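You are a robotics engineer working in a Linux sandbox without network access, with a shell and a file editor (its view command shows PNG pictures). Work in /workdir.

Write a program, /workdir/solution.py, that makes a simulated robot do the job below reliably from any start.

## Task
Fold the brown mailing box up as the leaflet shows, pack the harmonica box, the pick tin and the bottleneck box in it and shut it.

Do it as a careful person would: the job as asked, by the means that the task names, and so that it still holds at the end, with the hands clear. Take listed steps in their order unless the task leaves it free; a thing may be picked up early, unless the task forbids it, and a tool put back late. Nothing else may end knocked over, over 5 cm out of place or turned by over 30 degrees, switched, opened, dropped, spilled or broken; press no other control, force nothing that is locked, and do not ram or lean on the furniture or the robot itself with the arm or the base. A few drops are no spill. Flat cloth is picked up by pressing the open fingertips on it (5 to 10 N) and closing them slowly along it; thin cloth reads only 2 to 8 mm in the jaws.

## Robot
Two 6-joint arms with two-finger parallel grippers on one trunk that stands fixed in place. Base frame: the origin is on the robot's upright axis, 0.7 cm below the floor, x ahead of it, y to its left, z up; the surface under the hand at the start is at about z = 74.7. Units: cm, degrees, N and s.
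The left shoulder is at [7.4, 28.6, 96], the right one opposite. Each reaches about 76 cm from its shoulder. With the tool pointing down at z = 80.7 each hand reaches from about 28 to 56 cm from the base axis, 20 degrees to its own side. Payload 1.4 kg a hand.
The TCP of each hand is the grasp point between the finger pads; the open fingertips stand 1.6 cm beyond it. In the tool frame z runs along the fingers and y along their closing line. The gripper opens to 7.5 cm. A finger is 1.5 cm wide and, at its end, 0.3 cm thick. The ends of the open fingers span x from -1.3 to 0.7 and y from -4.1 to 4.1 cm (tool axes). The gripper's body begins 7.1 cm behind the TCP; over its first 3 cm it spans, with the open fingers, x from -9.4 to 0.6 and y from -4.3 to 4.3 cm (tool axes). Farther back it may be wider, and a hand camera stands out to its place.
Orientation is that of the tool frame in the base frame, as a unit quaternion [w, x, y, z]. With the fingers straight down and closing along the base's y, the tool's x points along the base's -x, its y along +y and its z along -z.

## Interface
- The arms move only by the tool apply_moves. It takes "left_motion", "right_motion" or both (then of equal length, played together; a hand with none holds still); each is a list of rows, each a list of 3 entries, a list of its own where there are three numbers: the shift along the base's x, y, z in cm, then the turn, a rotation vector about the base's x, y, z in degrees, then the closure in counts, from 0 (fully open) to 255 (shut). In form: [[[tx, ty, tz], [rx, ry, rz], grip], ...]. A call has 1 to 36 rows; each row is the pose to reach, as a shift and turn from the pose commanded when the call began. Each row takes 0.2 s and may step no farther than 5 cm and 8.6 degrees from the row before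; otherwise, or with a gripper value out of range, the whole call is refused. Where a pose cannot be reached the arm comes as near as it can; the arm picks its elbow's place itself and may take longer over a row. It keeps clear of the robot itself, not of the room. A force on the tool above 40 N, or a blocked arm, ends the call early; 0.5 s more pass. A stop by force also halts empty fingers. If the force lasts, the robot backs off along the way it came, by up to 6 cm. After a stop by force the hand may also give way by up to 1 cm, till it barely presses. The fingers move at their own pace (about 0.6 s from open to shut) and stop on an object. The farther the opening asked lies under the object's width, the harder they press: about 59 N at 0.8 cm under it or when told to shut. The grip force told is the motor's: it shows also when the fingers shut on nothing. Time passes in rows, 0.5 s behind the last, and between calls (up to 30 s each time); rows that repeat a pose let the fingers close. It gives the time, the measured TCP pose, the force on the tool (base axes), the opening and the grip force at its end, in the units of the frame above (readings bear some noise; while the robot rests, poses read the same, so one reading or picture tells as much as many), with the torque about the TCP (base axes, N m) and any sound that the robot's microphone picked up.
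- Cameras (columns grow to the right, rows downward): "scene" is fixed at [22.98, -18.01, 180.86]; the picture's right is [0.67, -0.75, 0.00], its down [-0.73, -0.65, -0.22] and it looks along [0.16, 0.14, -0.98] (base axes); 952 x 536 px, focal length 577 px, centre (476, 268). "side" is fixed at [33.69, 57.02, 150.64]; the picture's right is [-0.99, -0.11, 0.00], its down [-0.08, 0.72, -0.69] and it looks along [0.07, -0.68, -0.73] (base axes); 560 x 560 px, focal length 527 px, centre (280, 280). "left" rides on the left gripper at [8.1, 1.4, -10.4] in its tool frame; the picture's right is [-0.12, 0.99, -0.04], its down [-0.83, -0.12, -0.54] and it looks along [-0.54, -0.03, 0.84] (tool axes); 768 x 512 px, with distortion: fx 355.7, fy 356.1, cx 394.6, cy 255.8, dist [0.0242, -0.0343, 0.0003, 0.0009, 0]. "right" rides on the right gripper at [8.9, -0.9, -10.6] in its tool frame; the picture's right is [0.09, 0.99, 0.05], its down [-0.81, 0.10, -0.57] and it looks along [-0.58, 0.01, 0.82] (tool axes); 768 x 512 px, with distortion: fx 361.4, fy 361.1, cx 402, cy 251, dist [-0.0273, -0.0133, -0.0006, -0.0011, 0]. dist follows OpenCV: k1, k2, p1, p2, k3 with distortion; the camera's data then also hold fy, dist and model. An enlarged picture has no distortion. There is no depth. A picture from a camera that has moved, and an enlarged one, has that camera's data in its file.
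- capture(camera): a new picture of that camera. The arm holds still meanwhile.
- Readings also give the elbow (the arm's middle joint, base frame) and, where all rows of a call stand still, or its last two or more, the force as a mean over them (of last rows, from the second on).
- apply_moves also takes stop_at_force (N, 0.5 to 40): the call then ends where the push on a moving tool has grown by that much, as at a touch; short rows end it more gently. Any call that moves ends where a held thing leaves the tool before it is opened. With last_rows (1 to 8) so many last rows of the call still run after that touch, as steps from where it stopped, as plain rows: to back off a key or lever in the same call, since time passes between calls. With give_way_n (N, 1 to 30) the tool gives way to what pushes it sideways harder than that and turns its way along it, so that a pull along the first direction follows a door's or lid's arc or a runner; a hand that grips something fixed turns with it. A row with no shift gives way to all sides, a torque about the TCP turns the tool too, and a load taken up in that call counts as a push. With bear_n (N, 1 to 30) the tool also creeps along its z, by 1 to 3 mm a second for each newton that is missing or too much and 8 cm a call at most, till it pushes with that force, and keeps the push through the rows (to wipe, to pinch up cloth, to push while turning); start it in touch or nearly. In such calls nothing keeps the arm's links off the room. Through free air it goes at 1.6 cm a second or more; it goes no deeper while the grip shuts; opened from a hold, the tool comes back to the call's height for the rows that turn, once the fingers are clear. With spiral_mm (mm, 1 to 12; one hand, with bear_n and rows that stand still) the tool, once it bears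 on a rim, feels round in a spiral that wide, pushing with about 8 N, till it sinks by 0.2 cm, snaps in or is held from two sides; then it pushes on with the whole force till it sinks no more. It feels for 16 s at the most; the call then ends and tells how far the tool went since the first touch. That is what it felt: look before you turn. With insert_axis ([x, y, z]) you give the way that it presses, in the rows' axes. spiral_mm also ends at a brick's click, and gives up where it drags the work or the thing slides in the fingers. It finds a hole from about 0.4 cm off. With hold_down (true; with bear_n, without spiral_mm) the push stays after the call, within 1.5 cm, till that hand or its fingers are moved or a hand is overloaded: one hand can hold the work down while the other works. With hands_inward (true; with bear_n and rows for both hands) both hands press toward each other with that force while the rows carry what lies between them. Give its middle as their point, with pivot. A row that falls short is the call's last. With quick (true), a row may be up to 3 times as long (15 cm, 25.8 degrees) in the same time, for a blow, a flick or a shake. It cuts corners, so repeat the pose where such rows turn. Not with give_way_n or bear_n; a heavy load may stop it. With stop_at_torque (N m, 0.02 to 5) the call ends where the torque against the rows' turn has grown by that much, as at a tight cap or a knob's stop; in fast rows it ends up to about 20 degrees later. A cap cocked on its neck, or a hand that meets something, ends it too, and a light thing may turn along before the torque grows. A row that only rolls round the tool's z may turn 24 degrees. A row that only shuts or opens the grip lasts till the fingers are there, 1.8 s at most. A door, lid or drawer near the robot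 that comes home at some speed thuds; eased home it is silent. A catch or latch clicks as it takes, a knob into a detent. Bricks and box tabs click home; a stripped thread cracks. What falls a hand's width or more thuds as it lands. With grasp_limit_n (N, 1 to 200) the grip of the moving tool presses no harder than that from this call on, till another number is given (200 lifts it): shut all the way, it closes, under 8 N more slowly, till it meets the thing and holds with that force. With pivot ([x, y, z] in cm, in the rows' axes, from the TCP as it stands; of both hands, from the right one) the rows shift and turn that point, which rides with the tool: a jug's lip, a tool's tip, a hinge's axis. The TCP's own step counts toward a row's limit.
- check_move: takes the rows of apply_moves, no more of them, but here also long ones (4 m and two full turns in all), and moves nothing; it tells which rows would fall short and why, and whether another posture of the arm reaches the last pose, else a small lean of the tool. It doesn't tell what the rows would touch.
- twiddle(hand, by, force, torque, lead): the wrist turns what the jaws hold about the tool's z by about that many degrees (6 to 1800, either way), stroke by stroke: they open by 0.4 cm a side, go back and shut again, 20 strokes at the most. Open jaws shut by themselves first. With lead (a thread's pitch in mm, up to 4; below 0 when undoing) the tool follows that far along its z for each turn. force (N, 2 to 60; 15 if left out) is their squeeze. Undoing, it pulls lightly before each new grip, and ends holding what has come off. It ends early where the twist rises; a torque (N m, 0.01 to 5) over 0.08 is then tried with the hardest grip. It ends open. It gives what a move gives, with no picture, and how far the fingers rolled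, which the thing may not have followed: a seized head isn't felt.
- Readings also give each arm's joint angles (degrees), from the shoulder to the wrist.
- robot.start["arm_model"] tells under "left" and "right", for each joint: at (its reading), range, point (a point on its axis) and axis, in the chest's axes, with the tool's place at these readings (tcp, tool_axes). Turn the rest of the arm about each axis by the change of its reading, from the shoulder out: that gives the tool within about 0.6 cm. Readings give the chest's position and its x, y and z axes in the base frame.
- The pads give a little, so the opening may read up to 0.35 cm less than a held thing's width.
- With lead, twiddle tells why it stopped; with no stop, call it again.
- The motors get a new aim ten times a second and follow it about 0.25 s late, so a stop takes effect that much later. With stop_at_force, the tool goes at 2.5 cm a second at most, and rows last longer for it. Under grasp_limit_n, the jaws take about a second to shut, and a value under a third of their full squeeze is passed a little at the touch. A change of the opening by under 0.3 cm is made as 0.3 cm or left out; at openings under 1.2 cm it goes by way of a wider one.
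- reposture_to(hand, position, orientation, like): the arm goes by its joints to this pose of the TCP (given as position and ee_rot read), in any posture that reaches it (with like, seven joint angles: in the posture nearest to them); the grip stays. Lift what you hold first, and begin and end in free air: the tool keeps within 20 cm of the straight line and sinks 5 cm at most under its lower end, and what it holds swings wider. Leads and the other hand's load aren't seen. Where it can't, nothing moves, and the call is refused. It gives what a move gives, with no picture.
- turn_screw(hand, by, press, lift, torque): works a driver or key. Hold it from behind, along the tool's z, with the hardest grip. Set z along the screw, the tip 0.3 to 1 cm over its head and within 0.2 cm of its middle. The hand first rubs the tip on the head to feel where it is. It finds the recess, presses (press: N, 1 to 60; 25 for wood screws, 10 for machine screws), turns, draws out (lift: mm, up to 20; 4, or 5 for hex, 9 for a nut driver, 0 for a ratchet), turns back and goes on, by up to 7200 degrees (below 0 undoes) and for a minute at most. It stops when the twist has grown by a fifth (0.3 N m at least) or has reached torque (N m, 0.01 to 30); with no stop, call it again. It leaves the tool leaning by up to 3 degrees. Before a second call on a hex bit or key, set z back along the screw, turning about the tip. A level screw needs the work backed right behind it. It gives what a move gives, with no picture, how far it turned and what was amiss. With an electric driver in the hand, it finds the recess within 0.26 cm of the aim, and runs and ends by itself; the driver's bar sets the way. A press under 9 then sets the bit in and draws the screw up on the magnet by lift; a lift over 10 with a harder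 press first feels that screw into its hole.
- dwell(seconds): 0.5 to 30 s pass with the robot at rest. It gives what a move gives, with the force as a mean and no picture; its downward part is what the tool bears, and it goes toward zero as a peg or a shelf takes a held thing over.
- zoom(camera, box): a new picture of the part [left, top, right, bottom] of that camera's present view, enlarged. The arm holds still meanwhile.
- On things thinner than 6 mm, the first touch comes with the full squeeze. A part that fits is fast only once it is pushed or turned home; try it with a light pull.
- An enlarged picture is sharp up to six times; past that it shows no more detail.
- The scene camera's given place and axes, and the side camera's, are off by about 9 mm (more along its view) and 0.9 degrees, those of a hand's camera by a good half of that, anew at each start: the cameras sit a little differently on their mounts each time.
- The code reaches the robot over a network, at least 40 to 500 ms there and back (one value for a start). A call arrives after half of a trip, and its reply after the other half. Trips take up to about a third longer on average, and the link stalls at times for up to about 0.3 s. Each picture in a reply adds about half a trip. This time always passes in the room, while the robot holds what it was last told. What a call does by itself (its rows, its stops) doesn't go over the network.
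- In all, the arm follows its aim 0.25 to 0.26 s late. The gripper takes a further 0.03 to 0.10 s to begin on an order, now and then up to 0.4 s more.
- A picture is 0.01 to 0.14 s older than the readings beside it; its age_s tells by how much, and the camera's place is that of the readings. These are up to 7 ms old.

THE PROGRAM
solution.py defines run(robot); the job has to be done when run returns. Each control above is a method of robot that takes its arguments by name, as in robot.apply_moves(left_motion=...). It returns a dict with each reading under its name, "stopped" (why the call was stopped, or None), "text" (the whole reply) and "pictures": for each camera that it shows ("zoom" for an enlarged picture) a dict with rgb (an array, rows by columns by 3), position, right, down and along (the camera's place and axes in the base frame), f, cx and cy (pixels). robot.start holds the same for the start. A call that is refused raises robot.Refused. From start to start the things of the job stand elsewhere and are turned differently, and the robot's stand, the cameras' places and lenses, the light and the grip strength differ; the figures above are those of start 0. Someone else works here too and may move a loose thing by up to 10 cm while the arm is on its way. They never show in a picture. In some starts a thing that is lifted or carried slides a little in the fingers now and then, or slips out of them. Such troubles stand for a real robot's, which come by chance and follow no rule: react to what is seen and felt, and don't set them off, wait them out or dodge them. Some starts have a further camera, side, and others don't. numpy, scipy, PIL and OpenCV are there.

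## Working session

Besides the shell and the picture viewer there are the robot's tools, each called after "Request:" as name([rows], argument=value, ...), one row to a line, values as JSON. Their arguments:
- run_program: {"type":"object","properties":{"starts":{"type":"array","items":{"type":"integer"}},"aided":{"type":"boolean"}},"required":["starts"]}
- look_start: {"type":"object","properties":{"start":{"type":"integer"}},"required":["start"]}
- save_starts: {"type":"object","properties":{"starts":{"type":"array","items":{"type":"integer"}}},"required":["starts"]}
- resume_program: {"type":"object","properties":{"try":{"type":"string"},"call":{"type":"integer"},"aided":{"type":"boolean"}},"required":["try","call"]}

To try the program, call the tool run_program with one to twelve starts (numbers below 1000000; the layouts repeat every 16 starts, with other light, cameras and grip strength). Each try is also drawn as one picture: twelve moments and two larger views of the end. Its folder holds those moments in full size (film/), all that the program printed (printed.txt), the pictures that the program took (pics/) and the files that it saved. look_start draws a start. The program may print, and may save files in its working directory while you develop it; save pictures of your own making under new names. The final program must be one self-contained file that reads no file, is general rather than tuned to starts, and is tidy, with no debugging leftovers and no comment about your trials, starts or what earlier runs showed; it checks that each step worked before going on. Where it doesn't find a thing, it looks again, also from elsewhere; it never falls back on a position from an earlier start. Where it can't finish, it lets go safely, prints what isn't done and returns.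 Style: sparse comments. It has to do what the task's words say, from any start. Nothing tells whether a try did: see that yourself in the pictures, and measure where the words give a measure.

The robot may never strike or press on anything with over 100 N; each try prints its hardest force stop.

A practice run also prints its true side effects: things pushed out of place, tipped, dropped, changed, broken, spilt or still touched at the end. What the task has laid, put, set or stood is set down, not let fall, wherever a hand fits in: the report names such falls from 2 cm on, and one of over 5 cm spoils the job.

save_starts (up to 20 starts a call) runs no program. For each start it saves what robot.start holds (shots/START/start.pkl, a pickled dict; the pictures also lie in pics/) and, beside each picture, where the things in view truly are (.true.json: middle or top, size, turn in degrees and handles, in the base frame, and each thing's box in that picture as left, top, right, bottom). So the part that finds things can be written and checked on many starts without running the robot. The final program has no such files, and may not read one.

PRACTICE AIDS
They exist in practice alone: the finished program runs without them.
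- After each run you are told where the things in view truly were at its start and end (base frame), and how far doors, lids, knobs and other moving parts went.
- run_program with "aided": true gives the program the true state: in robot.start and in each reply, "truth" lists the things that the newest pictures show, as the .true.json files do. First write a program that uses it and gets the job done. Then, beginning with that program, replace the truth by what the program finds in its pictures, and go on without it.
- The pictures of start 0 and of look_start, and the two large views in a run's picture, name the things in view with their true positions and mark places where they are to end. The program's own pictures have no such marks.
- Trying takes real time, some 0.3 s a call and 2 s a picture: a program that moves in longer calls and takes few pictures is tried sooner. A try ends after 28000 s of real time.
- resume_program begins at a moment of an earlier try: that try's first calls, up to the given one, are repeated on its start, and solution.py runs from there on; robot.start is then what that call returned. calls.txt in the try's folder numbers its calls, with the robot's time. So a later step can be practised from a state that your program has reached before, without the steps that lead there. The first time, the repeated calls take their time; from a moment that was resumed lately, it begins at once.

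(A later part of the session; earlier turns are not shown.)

Request:
run_program(starts=[17,21,22,24,25,29,31,19,20,23,28,30], aided=true)

```text
start 17: the program ran to its end; ended at 1280 s after 600 calls; force stops 0; side effects: none; picture: runs/088_start17/film.png
truly, at the start (base frame, cm): brown mailing box middle [27.0, 15.4, 73.3], turned 173.0 degrees; harmonica box middle [60.0, 7.0, 75.3], turned 164.0 degrees; brown mailing box inside top [27.0, 15.2, 73.5], turned 173.0 degrees; pick tin middle [57.8, -3.5, 75.2], turned -91.0 degrees; bottleneck box middle [52.2, -9.3, 75.6], turned 9.0 degrees; teal band t-shirt middle [32.1, -49.1, 76.3], its own corners (two of the hem, then the upper outer ends) [[24.3, -50.4, 73.3], [31.4, -48.8, 73.3], [38.2, -58.3, 73.3], [25.8, -42.1, 73.3]], the middle of its top edge [40.7, -50.3, 73.7], 20% lying open; brown mailing box left side middle [38.2, 13.9, 73.3], turned to 0.0 degrees (shut 90.0, open 0.0); brown mailing box front wall middle [28.5, 27.0, 73.3], turned to -0.0 degrees (shut 90.0, open 0.0); brown mailing box wall top middle [28.9, 29.9, 73.3], turned to -0.0 degrees (shut 90.0, open 0.0); brown mailing box left front ear middle [39.6, 25.6, 73.3], turned to -0.0 degrees (shut 90.0, open 0.0); brown mailing box back wall middle [25.6, 3.7, 73.3], turned to -0.0 degrees (shut 90.0, open 0.0); brown mailing box right side middle [15.9, 16.8, 73.3], turned to 0.0 degrees (shut 90.0, open 0.0); brown mailing box inner wall middle [29.3, 32.7, 73.3], turned to 0.0 degrees (shut 90.0, open 0.0); brown mailing box left back ear middle [36.7, 2.4, 73.3], turned to 0.0 degrees (shut 90.0, open 0.0); folded teal t-shirt middle [59.8, -53.5, 76.1]; brown mailing box right front ear middle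 [17.4, 28.4, 73.3], turned to -0.0 degrees (shut 90.0, open 0.0)
truly, at the end (base frame, cm): brown mailing box middle [38.8, 4.2, 73.3], turned -180.0 degrees; harmonica box middle [38.2, 0.1, 74.7], turned 180.0 degrees; brown mailing box inside top [38.8, 4.0, 73.5], turned -180.0 degrees; pick tin middle [42.5, 6.5, 74.6], turned -29.0 degrees; bottleneck box middle [35.4, 6.6, 75.0], turned -29.0 degrees; teal band t-shirt middle [32.2, -49.2, 76.3], its own corners (two of the hem, then the upper outer ends) [[24.3, -50.5, 73.3], [31.4, -48.8, 73.3], [38.2, -58.3, 73.3], [25.8, -42.1, 73.3]], the middle of its top edge [40.7, -50.3, 73.7], 20% lying open
truly, parts that move: brown mailing box left side turns from 90 (shut) to 0 (open) degrees: 0 at the start, 0 to 145.8 on the way, 89.7 at the end; brown mailing box front wall turns from 90 (shut) to 0 (open) degrees: -0 at the start, -0 to 93 on the way, 89.5 at the end; brown mailing box wall top turns from 90 (shut) to 0 (open) degrees: -0 at the start, -0 to 97.5 on the way, 80.2 at the end; brown mailing box left front ear turns from 90 (shut) to 0 (open) degrees: -0 at the start, -26.7 to 131.7 on the way, 89.6 at the end; brown mailing box back wall turns from 90 (shut) to 0 (open) degrees: -0 at the start, -2.4 to 90.5 on the way, 87.7 at the end; brown mailing box right side turns from 90 (shut) to 0 (open) degrees: 0 at the start, 0 to 140.8 on the way, 89.7 at the end; brown mailing box inner wall turns from 90 (shut) to 0 (open) degrees: 0 at the start, 0 to 106.7 on the way, 99.1 at the end; brown mailing box left back ear turns from 90 (shut) to 0 (open) degrees: 0 at the start, -26.6 to 152 on the way, 89.5 at the end

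start 21: the program ran to its end; ended at 986 s after 595 calls; force stops 0; side effects: none; picture: runs/088_start21/film.png
truly, at the start (base frame, cm): brown mailing box middle [45.9, 26.3, 73.3], turned 28.0 degrees; harmonica box middle [64.6, 2.1, 75.2], turned 137.0 degrees; brown mailing box inside top [45.8, 26.5, 73.5], turned 28.0 degrees; pick tin middle [61.9, -6.6, 75.1], turned -110.0 degrees; bottleneck box middle [54.8, -8.4, 75.6], turned 73.0 degrees; teal band t-shirt middle [44.8, -39.0, 76.3], its own corners (two of the hem, then the upper outer ends) [[37.0, -40.1, 73.3], [44.1, -38.6, 73.3], [50.6, -48.4, 73.3], [38.7, -31.8, 73.3]], the middle of its top edge [53.4, -40.5, 73.7], 20% lying open; brown mailing box left side middle [36.0, 21.0, 73.3], turned to 0.0 degrees (shut 90.0, open 0.0); brown mailing box left back ear middle [30.5, 31.3, 73.3], turned to 0.0 degrees (shut 90.0, open 0.0); brown mailing box left front ear middle [41.5, 10.7, 73.3], turned to -0.0 degrees (shut 90.0, open 0.0); brown mailing box back wall middle [40.3, 36.7, 73.3], turned to -0.0 degrees (shut 90.0, open 0.0); brown mailing box front wall middle [51.4, 16.0, 73.3], turned to -0.0 degrees (shut 90.0, open 0.0); brown mailing box wall top middle [52.7, 13.4, 73.3], turned to -0.0 degrees (shut 90.0, open 0.0); brown mailing box left lid wing middle [25.9, 42.0, 73.3], turned to 0.0 degrees (shut 90.0, open 0.0); brown mailing box inner wall middle [54.1, 10.9, 73.3], turned to -0.0 degrees (shut 90.0, open 0.0); brown mailing box right side middle [55.7, 31.6, 73.3], turned to 0.0 degrees (shut 90.0, open 0.0); brown mailing box lid middle [35.0, 46.5, 73.3], turned to 0.0 degrees (shut 90.0, open 0.0)
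truly, at the end (base frame, cm): brown mailing box middle [36.7, -5.0, 73.3], turned -12.0 degrees; harmonica box middle [37.4, -0.6, 74.6], turned 168.0 degrees; pick tin middle [40.2, -8.0, 74.5], turned -63.0 degrees; bottleneck box middle [32.8, -7.2, 75.0], turned 77.0 degrees; teal band t-shirt middle [44.8, -39.0, 76.3], its own corners (two of the hem, then the upper outer ends) [[37.0, -40.1, 73.3], [44.1, -38.6, 73.3], [50.6, -48.4, 73.3], [38.7, -31.8, 73.3]], the middle of its top edge [53.4, -40.5, 73.7], 20% lying open
truly, parts that move: brown mailing box left side turns from 90 (shut) to 0 (open) degrees: 0 at the start, 0 to 139.8 on the way, 89.6 at the end; brown mailing box left back ear turns from 90 (shut) to 0 (open) degrees: 0 at the start, -10.8 to 151.4 on the way, 89.7 at the end; brown mailing box left front ear turns from 90 (shut) to 0 (open) degrees: -0 at the start, -10.9 to 130.2 on the way, 89.6 at the end; brown mailing box back wall turns from 90 (shut) to 0 (open) degrees: -0 at the start, -2.3 to 90.5 on the way, 87.7 at the end; brown mailing box front wall turns from 90 (shut) to 0 (open) degrees: -0 at the start, -0 to 93.5 on the way, 89.5 at the end; brown mailing box wall top turns from 90 (shut) to 0 (open) degrees: -0 at the start, -0 to 97.5 on the way, 79.8 at the end; brown mailing box left lid wing turns from 90 (shut) to 0 (open) degrees: 0 at the start, 0 to 150.5 on the way, 88 at the end; brown mailing box inner wall turns from 90 (shut) to 0 (open) degrees: -0 at the start, -0 to 109.5 on the way, 99.3 at the end

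start 22: the program ran to its end; ended at 1203 s after 677 calls; force stops 1, the hardest at 40 N; side effects: none; picture: runs/088_start22/film.png
truly, at the start (base frame, cm): brown mailing box middle [41.5, 11.0, 75.0], turned 147.0 degrees; harmonica box middle [71.6, -26.1, 77.0], turned -93.0 degrees; brown mailing box inside top [41.4, 10.8, 75.1], turned 147.0 degrees; pick tin middle [65.6, -30.9, 76.9], turned -159.0 degrees; bottleneck box middle [57.6, -28.3, 77.2], turned -118.0 degrees; brown mailing box right side middle [32.2, 17.2, 75.0], turned to 0.0 degrees (shut 90.0, open 0.0); brown mailing box right back ear middle [25.8, 7.4, 75.0], turned to 0.0 degrees (shut 90.0, open 0.0); brown mailing box back wall middle [35.1, 1.2, 75.0], turned to -0.0 degrees (shut 90.0, open 0.0); brown mailing box lid flap middle [23.0, -17.1, 75.0], turned to 0.0 degrees (shut 90.0, open 0.0); brown mailing box left lid wing middle [37.2, -14.1, 75.0], turned to 0.0 degrees (shut 90.0, open 0.0); brown mailing box lid middle [28.9, -8.2, 75.0], turned to -0.0 degrees (shut 90.0, open 0.0); brown mailing box right front ear middle [38.6, 27.0, 75.0], turned to -0.0 degrees (shut 90.0, open 0.0); brown mailing box right lid wing middle [20.2, -2.8, 75.0], turned to 0.0 degrees (shut 90.0, open 0.0); brown mailing box front wall middle [48.0, 20.8, 75.0], turned to -0.0 degrees (shut 90.0, open 0.0); brown mailing box left side middle [50.9, 4.8, 75.0], turned to -0.0 degrees (shut 90.0, open 0.0); brown mailing box left back ear middle [44.5, -4.9, 75.0], turned to 0.0 degrees (shut 90.0, open 0.0)
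truly, at the end (base frame, cm): brown mailing box middle [39.7, 3.7, 75.0], turned 174.0 degrees; harmonica box middle [44.2, 3.8, 76.3], turned -96.0 degrees; brown mailing box inside top [39.6, 3.5, 75.1], turned 174.0 degrees; pick tin middle [37.1, -0.2, 76.3], turned -164.0 degrees; bottleneck box middle [37.5, 6.8, 76.6], turned 175.0 degrees; teal band t-shirt middle [32.2, -49.0, 77.9], its own corners (two of the hem, then the upper outer ends) [[24.3, -48.6, 75.0], [31.6, -48.7, 75.0], [36.0, -59.5, 74.9], [27.7, -40.8, 74.9]], the middle of its top edge [40.3, -52.3, 75.3], 20% lying open
truly, parts that move: brown mailing box right side turns from 90 (shut) to 0 (open) degrees: 0 at the start, 0 to 141 on the way, 89.6 at the end; brown mailing box right back ear turns from 90 (shut) to 0 (open) degrees: 0 at the start, -13.4 to 151.4 on the way, 89.8 at the end; brown mailing box back wall turns from 90 (shut) to 0 (open) degrees: -0 at the start, -2.6 to 90.5 on the way, 87.7 at the end; brown mailing box lid flap turns from 90 (shut) to 0 (open) degrees: 0 at the start, 0 to 106.7 on the way, 85.3 at the end; brown mailing box left lid wing turns from 90 (shut) to 0 (open) degrees: 0 at the start, 0 to 161.9 on the way, 95.8 at the end; brown mailing box lid turns from 90 (shut) to 0 (open) degrees: -0 at the start, -1.2 to 94.5 on the way, 94.5 at the end; brown mailing box right front ear turns from 90 (shut) to 0 (open) degrees: -0 at the start, -13.4 to 130.9 on the way, 89.6 at the end; brown mailing box right lid wing turns from 90 (shut) to 0 (open) degrees: 0 at the start, 0 to 154.3 on the way, 91.4 at the end

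start 24: the program ran to its end; ended at 681 s after 356 calls; force stops 0; side effects: none; picture: runs/088_start24/film.png
truly, at the start (base frame, cm): brown mailing box middle [30.0, 8.8, 73.8], turned 169.0 degrees; harmonica box middle [55.1, -11.5, 75.9], turned -164.0 degrees; brown mailing box inside top [30.0, 8.6, 73.9], turned 169.0 degrees; pick tin middle [58.2, -19.2, 75.6], turned -130.0 degrees; bottleneck box middle [56.3, -27.4, 76.2], turned 127.0 degrees; brown mailing box back wall middle [27.8, -2.7, 73.8], turned to -0.0 degrees (shut 90.0, open 0.0); brown mailing box right side middle [19.0, 10.9, 73.8], turned to 0.0 degrees (shut 90.0, open 0.0); brown mailing box left lid wing middle [35.6, -16.0, 73.8], turned to 0.0 degrees (shut 90.0, open 0.0); brown mailing box right back ear middle [16.8, -0.5, 73.8], turned to 0.0 degrees (shut 90.0, open 0.0); brown mailing box left side middle [41.0, 6.7, 73.8], turned to 0.0 degrees (shut 90.0, open 0.0); brown mailing box lid flap middle [23.6, -24.2, 73.8], turned to 0.0 degrees (shut 90.0, open 0.0); brown mailing box front wall middle [32.2, 20.3, 73.8], turned to -0.0 degrees (shut 90.0, open 0.0); brown mailing box lid middle [25.7, -13.7, 73.8], turned to 0.0 degrees (shut 90.0, open 0.0); brown mailing box left back ear middle [38.8, -4.8, 73.8], turned to 0.0 degrees (shut 90.0, open 0.0); brown mailing box right front ear middle [21.2, 22.5, 73.8], turned to -0.0 degrees (shut 90.0, open 0.0); brown mailing box wall top middle [32.8, 23.2, 73.8], turned to -0.0 degrees (shut 90.0, open 0.0)
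truly, at the end (base frame, cm): brown mailing box middle [38.6, 5.5, 73.8], turned 171.0 degrees; harmonica box middle [55.1, -11.5, 75.9], turned -164.0 degrees; brown mailing box inside top [38.6, 5.4, 74.0], turned 171.0 degrees; pick tin middle [58.2, -19.2, 75.6], turned -130.0 degrees; bottleneck box middle [56.3, -27.4, 76.2], turned 127.0 degrees; teal band t-shirt middle [27.1, -55.1, 76.8], its own corners (two of the hem, then the upper outer ends) [[19.2, -55.4, 73.8], [26.4, -54.7, 73.8], [31.8, -65.1, 73.8], [21.8, -47.3, 73.8]], the middle of its top edge [35.4, -57.5, 74.1], 20% lying open; brown mailing box lid flap middle [33.6, -27.8, 73.8], turned to 0.1 degrees (shut 90.0, open 0.0); folded teal t-shirt middle [53.7, -55.6, 76.6]; folded teal t-shirt middle [53.0, -55.2, 74.6]
truly, parts that move: brown mailing box back wall turns from 90 (shut) to 0 (open) degrees: -0 at the start, -2.4 to 0.8 on the way, 0 at the end; brown mailing box right side turns from 90 (shut) to 0 (open) degrees: 0 at the start, 0 to 141.9 on the way, 81.2 at the end; brown mailing box left lid wing turns from 90 (shut) to 0 (open) degrees: 0 at the start, 0 to 0.1 on the way, 0.1 at the end; brown mailing box right back ear turns from 90 (shut) to 0 (open) degrees: 0 at the start, -15.7 to 150.8 on the way, 89.6 at the end; brown mailing box left side turns from 90 (shut) to 0 (open) degrees: 0 at the start, 0 to 141.6 on the way, 82 at the end; brown mailing box lid flap turns from 90 (shut) to 0 (open) degrees: 0 at the start, 0 to 0.1 on the way, 0.1 at the end; brown mailing box front wall turns from 90 (shut) to 0 (open) degrees: -0 at the start, -0 to 93.4 on the way, 17.5 at the end; brown mailing box lid turns from 90 (shut) to 0 (open) degrees: 0 at the start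, -0.1 to 1.1 on the way, -0 at the end
Not done: roll the front wall, fold up the back wall, fold the wings and the flap, pack the three things, shut the lid (the tabs have not clicked).

start 25: the program ran to its end; ended at 896 s after 509 calls; force stops 0; side effects: none; picture: runs/088_start25/film.png
truly, at the start (base frame, cm): brown mailing box middle [39.7, 15.1, 75.1], turned -166.0 degrees; harmonica box middle [67.7, 13.6, 77.0], turned -152.0 degrees; brown mailing box inside top [39.7, 15.0, 75.2], turned -166.0 degrees; pick tin middle [67.9, 7.5, 77.0], turned -119.0 degrees; bottleneck box middle [65.2, -0.6, 77.2], turned -57.0 degrees; brown mailing box right front ear middle [26.0, 23.9, 75.1], turned to -0.0 degrees (shut 90.0, open 0.0); brown mailing box front wall middle [36.9, 26.5, 75.1], turned to -0.0 degrees (shut 90.0, open 0.0); brown mailing box wall top middle [36.2, 29.3, 75.1], turned to -0.0 degrees (shut 90.0, open 0.0); brown mailing box right back ear middle [31.6, 1.1, 75.1], turned to 0.0 degrees (shut 90.0, open 0.0); brown mailing box inner wall middle [35.6, 32.1, 75.1], turned to 0.0 degrees (shut 90.0, open 0.0); brown mailing box right lid wing middle [35.3, -9.9, 75.1], turned to 0.0 degrees (shut 90.0, open 0.0); brown mailing box right side middle [28.8, 12.5, 75.1], turned to 0.0 degrees (shut 90.0, open 0.0); brown mailing box left front ear middle [47.8, 29.2, 75.1], turned to -0.0 degrees (shut 90.0, open 0.0); brown mailing box back wall middle [42.5, 3.7, 75.1], turned to -0.0 degrees (shut 90.0, open 0.0); brown mailing box lid middle [45.1, -7.1, 75.1], turned to 0.0 degrees (shut 90.0, open 0.0); brown mailing box left side middle [50.6, 17.8, 75.1], turned to 0.0 degrees (shut 90.0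, open 0.0)
truly, at the end (base frame, cm): brown mailing box middle [41.0, 7.5, 75.1], turned -175.0 degrees; harmonica box middle [41.2, 2.9, 76.4], turned -175.0 degrees; brown mailing box inside top [41.0, 7.3, 75.2], turned -175.0 degrees; pick tin middle [44.3, 10.4, 76.4], turned -116.0 degrees; bottleneck box middle [37.7, 10.6, 76.6], turned 36.0 degrees; teal band t-shirt middle [43.9, -43.7, 77.7], its own corners (two of the hem, then the upper outer ends) [[35.2, -45.8, 75.1], [42.5, -45.1, 75.0], [48.6, -55.1, 75.0], [37.6, -37.7, 75.0]], the middle of its top edge [51.9, -47.3, 75.4], 21% lying open
truly, parts that move: brown mailing box right front ear turns from 90 (shut) to 0 (open) degrees: -0 at the start, -6.4 to 131.4 on the way, 89.6 at the end; brown mailing box front wall turns from 90 (shut) to 0 (open) degrees: -0 at the start, -0.1 to 93.7 on the way, 89.5 at the end; brown mailing box wall top turns from 90 (shut) to 0 (open) degrees: -0 at the start, -0 to 97.8 on the way, 79.9 at the end; brown mailing box right back ear turns from 90 (shut) to 0 (open) degrees: 0 at the start, -6.4 to 151.4 on the way, 89.6 at the end; brown mailing box inner wall turns from 90 (shut) to 0 (open) degrees: 0 at the start, 0 to 109.4 on the way, 99.2 at the end; brown mailing box right lid wing turns from 90 (shut) to 0 (open) degrees: 0 at the start, 0 to 151.7 on the way, 90 at the end; brown mailing box right side turns from 90 (shut) to 0 (open) degrees: 0 at the start, 0 to 137.7 on the way, 89.6 at the end; brown mailing box left front ear turns from 90 (shut) to 0 (open) degrees: -0 at the start, -12.3 to 131.8 on the way, 89.6 at the end

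start 29: the program ran to its end; ended at 1380 s after 689 calls; force stops 0; side effects: none; picture: runs/088_start29/film.png
truly, at the start (base frame, cm): brown mailing box middle [41.3, 11.0, 74.8], turned 160.0 degrees; harmonica box middle [72.6, -12.1, 76.9], turned 165.0 degrees; brown mailing box inside top [41.2, 10.8, 75.0], turned 160.0 degrees; pick tin middle [74.0, -19.9, 76.6], turned -129.0 degrees; bottleneck box middle [74.0, -28.2, 77.1], turned -24.0 degrees; brown mailing box right back ear middle [26.7, 4.0, 74.8], turned to 0.0 degrees (shut 90.0, open 0.0); brown mailing box right side middle [30.8, 14.9, 74.8], turned to -0.0 degrees (shut 90.0, open 0.0); teal band t-shirt middle [44.1, -51.4, 77.9], its own corners (two of the hem, then the upper outer ends) [[36.2, -52.2, 74.8], [43.4, -51.0, 74.8], [49.5, -61.0, 74.8], [38.2, -44.0, 74.8]], the middle of its top edge [52.6, -53.2, 75.2], 20% lying open; brown mailing box back wall middle [37.2, 0.0, 74.8], turned to -0.0 degrees (shut 90.0, open 0.0); brown mailing box right lid wing middle [23.6, -7.3, 74.8], turned to 0.0 degrees (shut 90.0, open 0.0); brown mailing box lid middle [33.3, -10.5, 74.8], turned to -0.0 degrees (shut 90.0, open 0.0); brown mailing box right front ear middle [34.9, 25.9, 74.8], turned to -0.0 degrees (shut 90.0, open 0.0); brown mailing box front wall middle [45.4, 22.0, 74.8], turned to -0.0 degrees (shut 90.0, open 0.0); brown mailing box left back ear middle [47.7, -3.9, 74.8], turned to 0.0 degrees (shut 90.0, open 0.0); brown mailing box lid flap middle [29.6, -20.6, 74.8], turned to 0.0 degrees (shut 90.0, open 0.0); brown mailing box left side middle [51.8, 7.1, 74.8], turned to -0.0 degrees (shut 90.0, open 0.0)
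truly, at the end (base frame, cm): brown mailing box middle [42.2, 3.5, 74.8], turned 167.0 degrees; harmonica box middle [41.9, -0.9, 76.3], turned 168.0 degrees; brown mailing box inside top [42.2, 3.3, 75.0], turned 167.0 degrees; pick tin middle [71.9, -22.3, 76.6], turned 175.0 degrees; bottleneck box middle [40.2, 6.8, 76.5], turned -14.0 degrees; teal band t-shirt middle [44.1, -51.4, 77.9], its own corners (two of the hem, then the upper outer ends) [[36.2, -52.2, 74.8], [43.4, -51.0, 74.8], [49.5, -61.0, 74.8], [38.2, -44.0, 74.8]], the middle of its top edge [52.6, -53.2, 75.2], 20% lying open; brown mailing box lid flap middle [35.8, -24.4, 88.4], turned to 55.4 degrees (shut 90.0, open 0.0)
truly, parts that move: brown mailing box right back ear turns from 90 (shut) to 0 (open) degrees: 0 at the start, -11.7 to 150.3 on the way, 88.4 at the end; brown mailing box right side turns from 90 (shut) to 0 (open) degrees: -0 at the start, -0 to 140.2 on the way, 88.6 at the end; brown mailing box back wall turns from 90 (shut) to 0 (open) degrees: -0 at the start, -2.3 to 88.3 on the way, 31.9 at the end; brown mailing box right lid wing turns from 90 (shut) to 0 (open) degrees: 0 at the start, 0 to 153.6 on the way, 91.3 at the end; brown mailing box lid turns from 90 (shut) to 0 (open) degrees: -0 at the start, -1.5 to 10.4 on the way, -1.5 at the end; brown mailing box right front ear turns from 90 (shut) to 0 (open) degrees: -0 at the start, -11.7 to 131.4 on the way, 89.9 at the end; brown mailing box front wall turns from 90 (shut) to 0 (open) degrees: -0 at the start, -0 to 93.4 on the way, 89.5 at the end; brown mailing box left back ear turns from 90 (shut) to 0 (open) degrees: 0 at the start, -13.6 to 152.1 on the way, 89.3 at the end
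Not done: pack the three things, shut the lid (the pick tin is not in the box).

start 31: the program ran to its end; ended at 899 s after 504 calls; force stops 0; side effects: none; picture: runs/088_start31/film.png
truly, at the start (base frame, cm): brown mailing box middle [28.7, 8.4, 74.3], turned 176.0 degrees; harmonica box middle [53.8, -2.1, 76.3], turned -169.0 degrees; brown mailing box inside top [28.7, 8.2, 74.4], turned 176.0 degrees; pick tin middle [56.7, -7.8, 76.2], turned -61.0 degrees; bottleneck box middle [57.7, -16.8, 76.6], turned 84.0 degrees; brown mailing box lid middle [27.1, -14.5, 74.3], turned to 0.0 degrees (shut 90.0, open 0.0); brown mailing box front wall middle [29.5, 20.1, 74.3], turned to -0.0 degrees (shut 90.0, open 0.0); brown mailing box left lid wing middle [37.2, -15.5, 74.3], turned to 0.0 degrees (shut 90.0, open 0.0); brown mailing box wall top middle [29.7, 23.0, 74.3], turned to -0.0 degrees (shut 90.0, open 0.0); brown mailing box lid flap middle [26.3, -25.2, 74.3], turned to 0.0 degrees (shut 90.0, open 0.0); brown mailing box back wall middle [27.9, -3.3, 74.3], turned to -0.0 degrees (shut 90.0, open 0.0); brown mailing box inner wall middle [29.9, 25.8, 74.3], turned to 0.0 degrees (shut 90.0, open 0.0); brown mailing box left front ear middle [40.7, 19.3, 74.3], turned to -0.0 degrees (shut 90.0, open 0.0); brown mailing box right lid wing middle [16.9, -14.1, 74.3], turned to 0.0 degrees (shut 90.0, open 0.0); brown mailing box left side middle [39.9, 7.6, 74.3], turned to 0.0 degrees (shut 90.0, open 0.0); brown mailing box right front ear middle [18.4, 20.9, 74.3], turned to -0.0 degrees (shut 90.0, open 0.0)
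truly, at the end (base frame, cm): brown mailing box middle [37.0, 4.7, 74.3], turned -173.0 degrees; harmonica box middle [37.5, 0.4, 75.7], turned -172.0 degrees; brown mailing box inside top [37.1, 4.6, 74.4], turned -173.0 degrees; pick tin middle [40.3, 7.7, 75.6], turned -51.0 degrees; bottleneck box middle [33.5, 7.0, 76.0], turned -173.0 degrees; teal band t-shirt middle [28.4, -49.9, 77.3], its own corners (two of the hem, then the upper outer ends) [[20.5, -50.4, 74.3], [27.7, -49.5, 74.3], [33.4, -59.7, 74.2], [22.9, -42.2, 74.2]], the middle of its top edge [36.8, -52.1, 74.6], 20% lying open; folded teal t-shirt middle [54.2, -58.8, 77.1]; folded teal t-shirt middle [53.6, -58.2, 75.1]
truly, parts that move: brown mailing box lid turns from 90 (shut) to 0 (open) degrees: 0 at the start, -1 to 94.5 on the way, 94.5 at the end; brown mailing box front wall turns from 90 (shut) to 0 (open) degrees: -0 at the start, -0 to 93.2 on the way, 89.5 at the end; brown mailing box left lid wing turns from 90 (shut) to 0 (open) degrees: 0 at the start, 0 to 159.7 on the way, 94.3 at the end; brown mailing box wall top turns from 90 (shut) to 0 (open) degrees: -0 at the start, -0 to 98 on the way, 80.1 at the end; brown mailing box lid flap turns from 90 (shut) to 0 (open) degrees: 0 at the start, 0 to 105.9 on the way, 85.2 at the end; brown mailing box back wall turns from 90 (shut) to 0 (open) degrees: -0 at the start, -2.5 to 90.5 on the way, 87.7 at the end; brown mailing box inner wall turns from 90 (shut) to 0 (open) degrees: 0 at the start, 0 to 106.5 on the way, 99 at the end; brown mailing box left front ear turns from 90 (shut) to 0 (open) degrees: -0 at the start, -18.4 to 131.4 on the way, 89.6 at the end

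start 19: the program ran to its end; ended at 1076 s after 563 calls; force stops 0; side effects: none; picture: runs/088_start19/film.png
truly, at the start (base frame, cm): brown mailing box middle [27.4, 21.3, 73.4], turned -179.0 degrees; harmonica box middle [50.4, -8.1, 75.3], turned 7.0 degrees; brown mailing box inside top [27.4, 21.1, 73.6], turned -179.0 degrees; pick tin middle [50.8, 0.4, 75.4], turned 170.0 degrees; bottleneck box middle [52.4, 7.9, 75.6], turned 130.0 degrees; brown mailing box lid flap middle [27.8, -12.4, 73.4], turned to 0.0 degrees (shut 90.0, open 0.0); brown mailing box left lid wing middle [37.9, -1.9, 73.4], turned to 0.0 degrees (shut 90.0, open 0.0); brown mailing box lid middle [27.7, -1.7, 73.4], turned to 0.0 degrees (shut 90.0, open 0.0); brown mailing box left side middle [38.6, 21.4, 73.4], turned to 0.0 degrees (shut 90.0, open 0.0); brown mailing box front wall middle [27.2, 33.0, 73.4], turned to -0.0 degrees (shut 90.0, open 0.0); brown mailing box left front ear middle [38.4, 33.2, 73.4], turned to -0.0 degrees (shut 90.0, open 0.0); brown mailing box right lid wing middle [17.5, -2.1, 73.4], turned to 0.0 degrees (shut 90.0, open 0.0); brown mailing box wall top middle [27.2, 35.9, 73.4], turned to -0.0 degrees (shut 90.0, open 0.0); brown mailing box back wall middle [27.5, 9.5, 73.4], turned to -0.0 degrees (shut 90.0, open 0.0); brown mailing box left back ear middle [38.7, 9.7, 73.4], turned to 0.0 degrees (shut 90.0, open 0.0); brown mailing box inner wall middle [27.1, 38.7, 73.4], turned to 0.0 degrees (shut 90.0, open 0.0)
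truly, at the end (base frame, cm): brown mailing box middle [33.2, -15.9, 73.4], turned 8.0 degrees; harmonica box middle [28.8, -16.9, 74.7], turned 98.0 degrees; brown mailing box inside top [33.1, -15.7, 73.6], turned 8.0 degrees; pick tin middle [34.9, -11.4, 74.7], turned 27.0 degrees; bottleneck box middle [36.1, -18.6, 75.0], turned 98.0 degrees; teal band t-shirt middle [27.7, -44.7, 76.4], its own corners (two of the hem, then the upper outer ends) [[19.8, -45.3, 73.4], [27.0, -44.3, 73.4], [32.8, -54.4, 73.4], [22.0, -37.1, 73.4]], the middle of its top edge [36.1, -46.7, 73.8], 20% lying open; brown mailing box left front ear middle [28.8, -25.5, 76.0], turned to 89.6 degrees (shut 90.0, open 0.0); brown mailing box wall top middle [34.5, -24.7, 78.6], turned to 79.7 degrees (shut 90.0, open 0.0); brown mailing box front wall middle [34.5, -25.0, 76.0], turned to 89.5 degrees (shut 90.0, open 0.0); brown mailing box inner wall middle [34.4, -24.3, 76.1], turned to 99.4 degrees (shut 90.0, open 0.0); brown mailing box lid flap middle [34.3, -23.8, 75.7], turned to 85.3 degrees (shut 90.0, open 0.0); folded teal t-shirt middle [53.8, -47.1, 76.2]; brown mailing box right front ear middle [40.1, -23.8, 76.0], turned to 89.6 degrees (shut 90.0, open 0.0); folded teal t-shirt middle [53.6, -46.3, 74.2]; brown mailing box left side middle [24.6, -17.2, 76.0], turned to 89.6 degrees (shut 90.0, open 0.0); brown mailing box left lid wing middle [25.1, -16.6, 76.2], turned to 92.7 degrees (shut 90.0, open 0.0)
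truly, parts that move: brown mailing box lid flap turns from 90 (shut) to 0 (open) degrees: 0 at the start, 0 to 106.5 on the way, 85.3 at the end; brown mailing box left lid wing turns from 90 (shut) to 0 (open) degrees: 0 at the start, 0 to 156.7 on the way, 92.7 at the end; brown mailing box lid turns from 90 (shut) to 0 (open) degrees: 0 at the start, -2 to 94.5 on the way, 94.5 at the end; brown mailing box left side turns from 90 (shut) to 0 (open) degrees: 0 at the start, 0 to 141.5 on the way, 89.6 at the end; brown mailing box front wall turns from 90 (shut) to 0 (open) degrees: -0 at the start, -0 to 93.9 on the way, 89.5 at the end; brown mailing box left front ear turns from 90 (shut) to 0 (open) degrees: -0 at the start, -14.4 to 131 on the way, 89.6 at the end; brown mailing box right lid wing turns from 90 (shut) to 0 (open) degrees: 0 at the start, 0 to 158 on the way, 93.3 at the end; brown mailing box wall top turns from 90 (shut) to 0 (open) degrees: -0 at the start, -0 to 98 on the way, 79.7 at the end

start 20: the program ran to its end; ended at 1142 s after 528 calls; force stops 1, the hardest at 40 N; side effects: none; picture: runs/088_start20/film.png
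truly, at the start (base frame, cm): brown mailing box middle [43.3, 5.6, 73.6], turned -5.0 degrees; harmonica box middle [54.2, -22.6, 75.6], turned -37.0 degrees; brown mailing box inside top [43.3, 5.8, 73.8], turned -5.0 degrees; pick tin middle [53.0, -32.1, 75.4], turned 121.0 degrees; bottleneck box middle [48.2, -37.4, 75.8], turned 154.0 degrees; brown mailing box left side middle [32.1, 6.5, 73.6], turned to 0.0 degrees (shut 90.0, open 0.0); brown mailing box left back ear middle [33.1, 18.2, 73.6], turned to 0.0 degrees (shut 90.0, open 0.0); brown mailing box left front ear middle [31.1, -5.2, 73.6], turned to -0.0 degrees (shut 90.0, open 0.0); brown mailing box back wall middle [44.2, 17.3, 73.6], turned to -0.0 degrees (shut 90.0, open 0.0); brown mailing box inner wall middle [41.8, -11.8, 73.6], turned to -0.0 degrees (shut 90.0, open 0.0); order board middle [53.0, -30.1, 73.9], turned -13.0 degrees; brown mailing box front wall middle [42.3, -6.1, 73.6], turned to -0.0 degrees (shut 90.0, open 0.0); brown mailing box wall top middle [42.1, -8.9, 73.6], turned to -0.0 degrees (shut 90.0, open 0.0); brown mailing box left lid wing middle [35.0, 29.6, 73.6], turned to 0.0 degrees (shut 90.0, open 0.0); brown mailing box right side middle [54.4, 4.7, 73.6], turned to 0.0 degrees (shut 90.0, open 0.0); brown mailing box lid middle [45.1, 28.5, 73.6], turned to 0.0 degrees (shut 90.0, open 0.0)
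truly, at the end (base frame, cm): brown mailing box middle [42.8, -5.5, 73.6], turned 1.0 degrees; harmonica box middle [42.2, -1.4, 75.1], turned 2.0 degrees; brown mailing box inside top [42.8, -5.3, 73.8], turned 1.0 degrees; pick tin middle [38.8, -8.3, 74.9], turned 10.0 degrees; bottleneck box middle [45.7, -8.3, 75.2], turned -178.0 degrees; teal band t-shirt middle [25.5, -53.4, 76.6], its own corners (two of the hem, then the upper outer ends) [[17.6, -53.0, 73.6], [24.9, -52.9, 73.6], [29.4, -63.7, 73.6], [20.9, -45.1, 73.6]], the middle of its top edge [33.6, -56.5, 74.0], 20% lying open; folded teal t-shirt middle [54.7, -59.4, 76.4]; folded teal t-shirt middle [53.8, -59.3, 74.4]
truly, parts that move: brown mailing box left side turns from 90 (shut) to 0 (open) degrees: 0 at the start, 0 to 138.6 on the way, 89.6 at the end; brown mailing box left back ear turns from 90 (shut) to 0 (open) degrees: 0 at the start, -8.3 to 150.7 on the way, 89.8 at the end; brown mailing box left front ear turns from 90 (shut) to 0 (open) degrees: -0 at the start, -8.3 to 131.8 on the way, 89.6 at the end; brown mailing box back wall turns from 90 (shut) to 0 (open) degrees: -0 at the start, -2.5 to 90.5 on the way, 87.7 at the end; brown mailing box inner wall turns from 90 (shut) to 0 (open) degrees: -0 at the start, -0 to 109.4 on the way, 99.1 at the end; brown mailing box front wall turns from 90 (shut) to 0 (open) degrees: -0 at the start, -0 to 93.6 on the way, 89.5 at the end; brown mailing box wall top turns from 90 (shut) to 0 (open) degrees: -0 at the start, -0 to 97.8 on the way, 79.9 at the end; brown mailing box left lid wing turns from 90 (shut) to 0 (open) degrees: 0 at the start, 0 to 154.5 on the way, 91.6 at the end

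start 23: the program ran to its end; ended at 1070 s after 534 calls; force stops 0; side effects: none; picture: runs/088_start23/film.png
truly, at the start (base frame, cm): brown mailing box middle [36.7, 19.4, 73.7], turned 170.0 degrees; harmonica box middle [66.9, 11.5, 75.8], turned 157.0 degrees; brown mailing box inside top [36.7, 19.2, 73.9], turned 170.0 degrees; pick tin middle [66.4, 4.9, 75.6], turned 166.0 degrees; bottleneck box middle [61.2, -2.2, 76.0], turned 83.0 degrees; brown mailing box front wall middle [38.6, 30.9, 73.7], turned to -0.0 degrees (shut 90.0, open 0.0); brown mailing box wall top middle [39.1, 33.8, 73.7], turned to -0.0 degrees (shut 90.0, open 0.0); brown mailing box inner wall middle [39.6, 36.6, 73.7], turned to 0.0 degrees (shut 90.0, open 0.0); brown mailing box right front ear middle [27.6, 32.8, 73.7], turned to -0.0 degrees (shut 90.0, open 0.0); brown mailing box left front ear middle [49.7, 29.1, 73.7], turned to -0.0 degrees (shut 90.0, open 0.0); brown mailing box right side middle [25.6, 21.2, 73.7], turned to 0.0 degrees (shut 90.0, open 0.0); brown mailing box left side middle [47.7, 17.5, 73.7], turned to 0.0 degrees (shut 90.0, open 0.0); brown mailing box right lid wing middle [22.7, -1.9, 73.7], turned to 0.0 degrees (shut 90.0, open 0.0); brown mailing box lid flap middle [31.1, -13.8, 73.7], turned to 0.0 degrees (shut 90.0, open 0.0); brown mailing box lid middle [32.9, -3.2, 73.7], turned to 0.0 degrees (shut 90.0, open 0.0); brown mailing box back wall middle [34.7, 7.8, 73.7], turned to -0.0 degrees (shut 90.0, open 0.0)
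truly, at the end (base frame, cm): brown mailing box middle [40.4, 7.5, 73.7], turned -179.0 degrees; harmonica box middle [40.8, 3.6, 75.2], turned -180.0 degrees; brown mailing box inside top [40.4, 7.3, 73.9], turned -179.0 degrees; pick tin middle [44.4, 9.6, 75.0], turned 137.0 degrees; bottleneck box middle [37.7, 9.7, 75.4], turned 1.0 degrees; teal band t-shirt middle [32.4, -41.2, 76.7], its own corners (two of the hem, then the upper outer ends) [[24.5, -41.4, 73.7], [31.8, -40.8, 73.7], [37.0, -51.2, 73.7], [27.2, -33.4, 73.7]], the middle of its top edge [40.7, -43.8, 74.1], 20% lying open
truly, parts that move: brown mailing box front wall turns from 90 (shut) to 0 (open) degrees: -0 at the start, -0 to 92.8 on the way, 89.5 at the end; brown mailing box wall top turns from 90 (shut) to 0 (open) degrees: -0 at the start, -0 to 97.5 on the way, 80.4 at the end; brown mailing box inner wall turns from 90 (shut) to 0 (open) degrees: 0 at the start, 0 to 109.3 on the way, 98.7 at the end; brown mailing box right front ear turns from 90 (shut) to 0 (open) degrees: -0 at the start, -13.3 to 131 on the way, 89.6 at the end; brown mailing box left front ear turns from 90 (shut) to 0 (open) degrees: -0 at the start, -32.6 to 132.1 on the way, 89.6 at the end; brown mailing box right side turns from 90 (shut) to 0 (open) degrees: 0 at the start, 0 to 141 on the way, 89.6 at the end; brown mailing box left side turns from 90 (shut) to 0 (open) degrees: 0 at the start, 0 to 148 on the way, 89.6 at the end; brown mailing box right lid wing turns from 90 (shut) to 0 (open) degrees: 0 at the start, 0 to 149.3 on the way, 88.7 at the end

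start 28: the program ran to its end; ended at 932 s after 514 calls; force stops 0; side effects: none; picture: runs/088_start28/film.png
truly, at the start (base frame, cm): brown mailing box middle [48.3, 5.5, 73.2], turned 9.0 degrees; harmonica box middle [74.6, -37.8, 75.2], turned 9.0 degrees; brown mailing box inside top [48.3, 5.7, 73.3], turned 9.0 degrees; pick tin middle [71.1, -30.6, 75.1], turned 124.0 degrees; bottleneck box middle [70.8, -21.1, 75.6], turned 47.0 degrees; brown mailing box left side middle [37.2, 3.7, 73.2], turned to 0.0 degrees (shut 90.0, open 0.0); brown mailing box left back ear middle [35.3, 15.2, 73.2], turned to 0.0 degrees (shut 90.0, open 0.0); brown mailing box left front ear middle [39.1, -7.9, 73.2], turned to -0.0 degrees (shut 90.0, open 0.0); brown mailing box back wall middle [46.4, 17.1, 73.2], turned to -0.0 degrees (shut 90.0, open 0.0); brown mailing box left lid wing middle [34.5, 26.8, 73.2], turned to 0.0 degrees (shut 90.0, open 0.0); teal band t-shirt middle [38.6, -56.1, 76.2], its own corners (two of the hem, then the upper outer ends) [[30.7, -55.9, 73.2], [38.0, -55.7, 73.2], [42.7, -66.4, 73.1], [33.8, -48.0, 73.1]], the middle of its top edge [46.8, -59.1, 73.5], 20% lying open; brown mailing box front wall middle [50.2, -6.1, 73.2], turned to -0.0 degrees (shut 90.0, open 0.0); brown mailing box wall top middle [50.6, -8.9, 73.2], turned to -0.0 degrees (shut 90.0, open 0.0); brown mailing box lid middle [44.6, 28.1, 73.2], turned to 0.0 degrees (shut 90.0, open 0.0); brown mailing box inner wall middle [51.1, -11.7, 73.2], turned to -0.0 degrees (shut 90.0, open 0.0); brown mailing box right side middle [59.3, 7.3, 73.2], turned to 0.0 degrees (shut 90.0, open 0.0)
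truly, at the end (base frame, cm): brown mailing box middle [42.0, -7.5, 73.2], turned 1.0 degrees; harmonica box middle [42.0, -3.4, 74.5], turned 1.0 degrees; brown mailing box inside top [41.9, -7.4, 73.3], turned 1.0 degrees; pick tin middle [37.7, -9.7, 74.4], turned -144.0 degrees; bottleneck box middle [45.5, -10.6, 74.9], turned 2.0 degrees; teal band t-shirt middle [38.6, -56.1, 76.2], its own corners (two of the hem, then the upper outer ends) [[30.7, -55.9, 73.2], [38.0, -55.7, 73.2], [42.7, -66.4, 73.1], [33.8, -48.0, 73.1]], the middle of its top edge [46.8, -59.1, 73.5], 20% lying open
truly, parts that move: brown mailing box left side turns from 90 (shut) to 0 (open) degrees: 0 at the start, 0 to 139.8 on the way, 89.6 at the end; brown mailing box left back ear turns from 90 (shut) to 0 (open) degrees: 0 at the start, -10.8 to 150.8 on the way, 89.8 at the end; brown mailing box left front ear turns from 90 (shut) to 0 (open) degrees: -0 at the start, -10.8 to 130.9 on the way, 89.6 at the end; brown mailing box back wall turns from 90 (shut) to 0 (open) degrees: -0 at the start, -2.5 to 90.5 on the way, 87.7 at the end; brown mailing box left lid wing turns from 90 (shut) to 0 (open) degrees: 0 at the start, 0 to 152.1 on the way, 90 at the end; brown mailing box front wall turns from 90 (shut) to 0 (open) degrees: -0 at the start, -0 to 93.4 on the way, 89.5 at the end; brown mailing box wall top turns from 90 (shut) to 0 (open) degrees: -0 at the start, -0 to 97.3 on the way, 80.3 at the end; brown mailing box lid turns from 90 (shut) to 0 (open) degrees: 0 at the start, -1.2 to 94.5 on the way, 94.5 at the end

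start 30: the program ran to its end; ended at 1166 s after 577 calls; force stops 0; side effects: none; picture: runs/088_start30/film.png
truly, at the start (base frame, cm): brown mailing box middle [41.0, 12.0, 74.0], turned 137.0 degrees; harmonica box middle [60.7, -1.0, 76.1], turned 42.0 degrees; brown mailing box inside top [40.9, 11.9, 74.2], turned 137.0 degrees; pick tin middle [64.0, -6.7, 75.9], turned -154.0 degrees; bottleneck box middle [70.3, -10.8, 76.3], turned -91.0 degrees; brown mailing box right side middle [32.9, 19.7, 74.0], turned to 0.0 degrees (shut 90.0, open 0.0); brown mailing box left lid wing middle [32.5, -11.9, 74.0], turned to 0.0 degrees (shut 90.0, open 0.0); brown mailing box right front ear middle [41.0, 28.3, 74.0], turned to -0.0 degrees (shut 90.0, open 0.0); brown mailing box right back ear middle [24.9, 11.2, 74.0], turned to 0.0 degrees (shut 90.0, open 0.0); brown mailing box lid middle [25.3, -4.6, 74.0], turned to -0.0 degrees (shut 90.0, open 0.0); brown mailing box front wall middle [49.1, 20.5, 74.0], turned to -0.0 degrees (shut 90.0, open 0.0); brown mailing box back wall middle [33.0, 3.5, 74.0], turned to -0.0 degrees (shut 90.0, open 0.0); brown mailing box left back ear middle [41.1, -4.2, 74.0], turned to 0.0 degrees (shut 90.0, open 0.0); brown mailing box wall top middle [51.1, 22.6, 74.0], turned to -0.0 degrees (shut 90.0, open 0.0); brown mailing box lid flap middle [17.9, -12.4, 74.0], turned to -0.0 degrees (shut 90.0, open 0.0); brown mailing box inner wall middle [53.0, 24.7, 74.0], turned to 0.0 degrees (shut 90.0, open 0.0)
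truly, at the end (base frame, cm): brown mailing box middle [39.2, 3.7, 74.0], turned 178.0 degrees; harmonica box middle [39.4, -0.7, 75.5], turned -2.0 degrees; brown mailing box inside top [39.2, 3.5, 74.2], turned 178.0 degrees; pick tin middle [35.6, 6.1, 75.2], turned 174.0 degrees; bottleneck box middle [41.9, 6.7, 75.6], turned 178.0 degrees; teal band t-shirt middle [43.1, -50.0, 77.0], its own corners (two of the hem, then the upper outer ends) [[35.3, -51.2, 74.0], [42.4, -49.7, 74.0], [49.0, -59.3, 74.0], [37.0, -42.9, 74.0]], the middle of its top edge [51.7, -51.5, 74.4], 20% lying open
truly, parts that move: brown mailing box right side turns from 90 (shut) to 0 (open) degrees: 0 at the start, 0 to 138.3 on the way, 89.6 at the end; brown mailing box left lid wing turns from 90 (shut) to 0 (open) degrees: 0 at the start, 0 to 157.7 on the way, 93.2 at the end; brown mailing box right front ear turns from 90 (shut) to 0 (open) degrees: -0 at the start, -7.7 to 131.6 on the way, 89.6 at the end; brown mailing box right back ear turns from 90 (shut) to 0 (open) degrees: 0 at the start, -7.6 to 150.8 on the way, 89.9 at the end; brown mailing box lid turns from 90 (shut) to 0 (open) degrees: -0 at the start, -1.1 to 94.5 on the way, 94.5 at the end; brown mailing box front wall turns from 90 (shut) to 0 (open) degrees: -0 at the start, -0 to 93.4 on the way, 89.5 at the end; brown mailing box back wall turns from 90 (shut) to 0 (open) degrees: -0 at the start, -2.4 to 90.5 on the way, 87.7 at the end; brown mailing box left back ear turns from 90 (shut) to 0 (open) degrees: 0 at the start, -26.7 to 151.8 on the way, 89.8 at the end
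```

```bash
cd /workdir && for s in 17 21 22 24 25 29 31 19 20 23 28 30; do echo "$s: $(head -1 runs/088_start$s/log.txt) | $(grep -c MISHAP runs/088_start$s/log.txt) mishaps | $(grep -E '^\[[0-9]+\] shut' runs/088_start$s/log.txt | cut -c1-120 | tr '\n' ';')"; done; ./lg 088_start24 170 'MARK fold_ears'
```

```text
17: cameras scene | 1 mishaps | [486] shut: ERR(-1.1 +0.8 +0.2 +1) ;[512] shut: ERR(-1.1 +0.0 +0.2 +1) B=88(95) L=94(83) FL=85(58);[518] shut: ERR(-1.1 -0.0 +0.2 +1) B=88(96) L=94(83) FL=85(58);[539] shut: ERR(-1.0 +0.7 +0.2 +1) FL=85(47);[564] shut: ERR(-1.0 -0.1 +0.2 +1) L=94(86) FL=85(52);[570] shut: ERR(-1.1 +0.1 +0.2 +1) B=88(93) L=94(86) FL=85(52);[595] shut: ERR(-1.0 -0.0 +0.2 +1) B=88(96) L=94(86) FL=85(67);
21: cameras scene side | 0 mishaps | [560] shut: box 36.6 -5.1 -13 ERR(-0.9 -0.7 +0.2 -1) B=84 L=67(72) FL=46(99);[567] shut: ERR(-1.1 -0.9 +0.2 -0) B=54(83) L=54(72) FL=49(99);[590] shut: ERR(-0.8 -0.8 +0.2 -2) BE-=90(84) BE+=90(84) B=88 L=94 FL=85;
22: cameras scene side | 0 mishaps | [672] shut: B=88 L=94 FL=85;
24: cameras scene | 0 mishaps | 
25: cameras scene | 0 mishaps | [504] shut: box 41.0 7.5 -175 B=88 L=94 FL=85;
29: cameras scene | 1 mishaps | 
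31: cameras scene side | 0 mishaps | [499] shut: ERR(-0.4 +0.3 +0.4 +1) B=88 L=94 FL=85;
19: cameras scene | 1 mishaps | [558] shut: ERR(-1.0 -0.4 +0.0 -0) B=88 L=94 FL=85;
20: cameras scene side | 1 mishaps | [523] shut: ERR(-1.3 -0.2 +0.1 -0) B=88 L=94 W+=95(85) FL=85;
23: cameras scene side | 0 mishaps | [529] shut: box 40.4 7.5 -179 ERR(-0.7 -0.2 +0.2 -0) B=88 L=94 FL=85;
28: cameras scene | 0 mishaps | [484] shut: W+=95(102);[509] shut: box 42.0 -7.5 1 B=88 L=94 W+=94(102) FL=85;
30: cameras scene side | 0 mishaps | [572] shut: box 39.2 3.7 178 ERR(-0.7 -0.0 +0.1 -0) B=88 L=94 FL=85;
runs/088_start24
[209] lift_front: ERR(-1.7 +0.7 +0.5 +1) S-=81 S+=85(91) F=23
[252] roll_front: ERR(-1.6 +0.7 +0.5 +1) S-=84 FE-=82 FE+=82(77) F=50 T=57 I=47
[277] roll_front: ERR(-1.6 +0.6 +0.5 +1) S-=82 S+=82 FE-=78 FE+=77 F=18(54) T=56
[304] roll_front: ERR(-1.6 +0.7 +0.5 +1) FE+=73 F=18(60) T=53 I=43
[328] roll_front: ERR(-1.6 +0.7 +0.5 +1) S+=82 F=18(50) T=49 I=40
[353] roll_front: ERR(-1.6 +0.7 +0.5 +1) F=18(49)
TROUBLE fold_front Trouble('the tabs have not clicked')
```

```bash
cd /workdir && ./lg 088_start24 150 | head -40; ./ll 088_start24 222 252 190
```

```text
runs/088_start24
cameras scene
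   [28] spot pick sc [ 57.1 -18.8  74.9] err [-1.1  0.4  0.3]  
   [29] spot harm sc [ 54.1 -11.2  74.9] err [-1.   0.3  0.3] +2 
   [30] spot bott sc [ 55.3 -26.9  74.9] err [-1.   0.5  0.3] -1 
[41] bc S-: box 29.0 8.7 170 ERR(-1.5 +0.3 +0.5 +1) S-=13
[55] stand_up S-: ERR(-1.6 +0.3 +0.4 +1) S-=65
   set overbend S- 0.46 right
[68] overbend S-: ERR(-1.5 +0.5 +0.4 +2) S-=84
[79] carry 37,6,161: box 38.4 5.8 160 ERR(-1.4 +0.5 +0.4 +1) 
[89] bc S+: ERR(-1.5 +0.5 +0.4 +1) S+=18
[102] stand_up S+: ERR(-1.5 +0.6 +0.4 +1) S+=64
[114] overbend S+: ERR(-1.5 +0.5 +0.4 +1) S+=84 FE+=-3 BE+=-3
[129] FE+: ERR(-1.6 +0.6 +0.4 +1) FE+=78
[142] FE-: ERR(-1.6 +0.6 +0.4 +1) FE-=78
[154] carry 43,9,152: box 44.6 7.8 151 ERR(-1.8 +0.8 +0.4 +1) BE-=1
[168] BE+: ERR(-1.7 +0.8 +0.4 +1) BE+=90
[180] carry 37,6,172: box 38.5 5.4 171 ERR(-1.7 +0.6 +0.5 +1) 
[194] BE-: ERR(-1.6 +0.6 +0.5 +1) S+=84(90) BE-=90
[209] lift_front: ERR(-1.7 +0.7 +0.5 +1) S-=81 S+=85(91) F=23
[252] roll_front: ERR(-1.6 +0.7 +0.5 +1) S-=84 FE-=82 FE+=82(77) F=50 T=57 I=47
[277] roll_front: ERR(-1.6 +0.6 +0.5 +1) S-=82 S+=82 FE-=78 FE+=77 F=18(54) T=56
[304] roll_front: ERR(-1.6 +0.7 +0.5 +1) FE+=73 F=18(60) T=53 I=43
[328] roll_front: ERR(-1.6 +0.7 +0.5 +1) S+=82 F=18(50) T=49 I=40
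[353] roll_front: ERR(-1.6 +0.7 +0.5 +1) F=18(49)
TROUBLE fold_front Trouble('the tabs have not clicked')
[222] S-=89 S+=89 F=73 T=89 | L[1.6 -8.3 5.0] F[-5 4 13] w3.6
[223] T=92 I=13 | L[1.7 -7.8 5.0] F[-1 -2 10] w3.5
[224] F=76 I=10 | L[1.7 -8.2 5.1] F[2 -1 4] w2.8
[225] F=78 I=14 | L[1.7 -8.1 4.7] F[3 -1 12] w3.6
[226] F=81 | L[1.7 -8.2 4.8] F[1 -2 6] w2.9
[227] T=89 I=21 | L[1.7 -8.2 4.4] F[3 -3 12] w3.3
[228] I=23 | L[1.7 -8.1 4.6] F[3 -3 5] w3.0
[229]  | L[1.7 -8.2 4.4] F[-0 0 16] w3.0
[230]  | L[1.7 -8.2 4.6] F[-3 -1 6] w3.0
[231]  | L[1.7 -8.2 4.4] F[4 -5 13] w3.0
[232]  | L[1.7 -8.1 4.6] F[-2 -1 6] w3.0
[233]  | L[1.7 -8.1 4.4] F[-0 -1 11] w3.0
[234] F=89 T=97 I=61 | L[1.6 -8.7 4.3] F[-0 -0 16] w1.0
[235]  | L[1.8 -8.8 4.2] F[-2 1 26] w1.0
[236]  | L[1.8 -8.8 4.2] F[-0 0 26] w1.0
[237]  | L[1.8 -8.8 4.2] F[-0 0 26] w1.0
[238]  | L[1.8 -8.8 4.2] F[-0 0 26] w1.0
[239]  | L[1.8 -8.8 4.2] F[-0 1 25] w1.0
[240] I=59 | L[1.7 -8.7 4.6] F[1 -0 2] w1.0
[241] F=87 T=87 I=46 | L[1.5 -8.5 4.1] F[-3 2 5] w2.0
[242] T=82 I=44 | L[1.7 -7.9 4.0] F[1 -2 2] w2.8
[243] F=88 T=92 I=56 | L[1.8 -7.9 2.0] F[3 -0 3] w3.1
[244] T=77 I=91 | L[1.9 -8.4 2.0] F[-2 -1 5] w1.4
[245] T=81 I=81 | L[1.9 -8.3 2.1] F[1 1 -1] w2.0
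[246] I=72 | L[1.8 -8.2 2.2] F[0 1 0] w2.5
[247] S-=84 S+=85 FE-=84 FE+=84 F=57 T=59 I=47 | L[1.8 -8.8 6.3] F[4 -1 0] w2.5
[248]  | L[1.7 -8.8 6.4] F[-1 -0 -1] w2.5 | R[-0.1 7.8 3.9] F[-2 -2 -1] w0.0
[249]  | L[1.7 -8.8 6.4] F[-0 0 -2] w2.5
[250] F=50 T=57 | L[-0.1 -9.2 16.9] F[0 0 -2] w2.5
```

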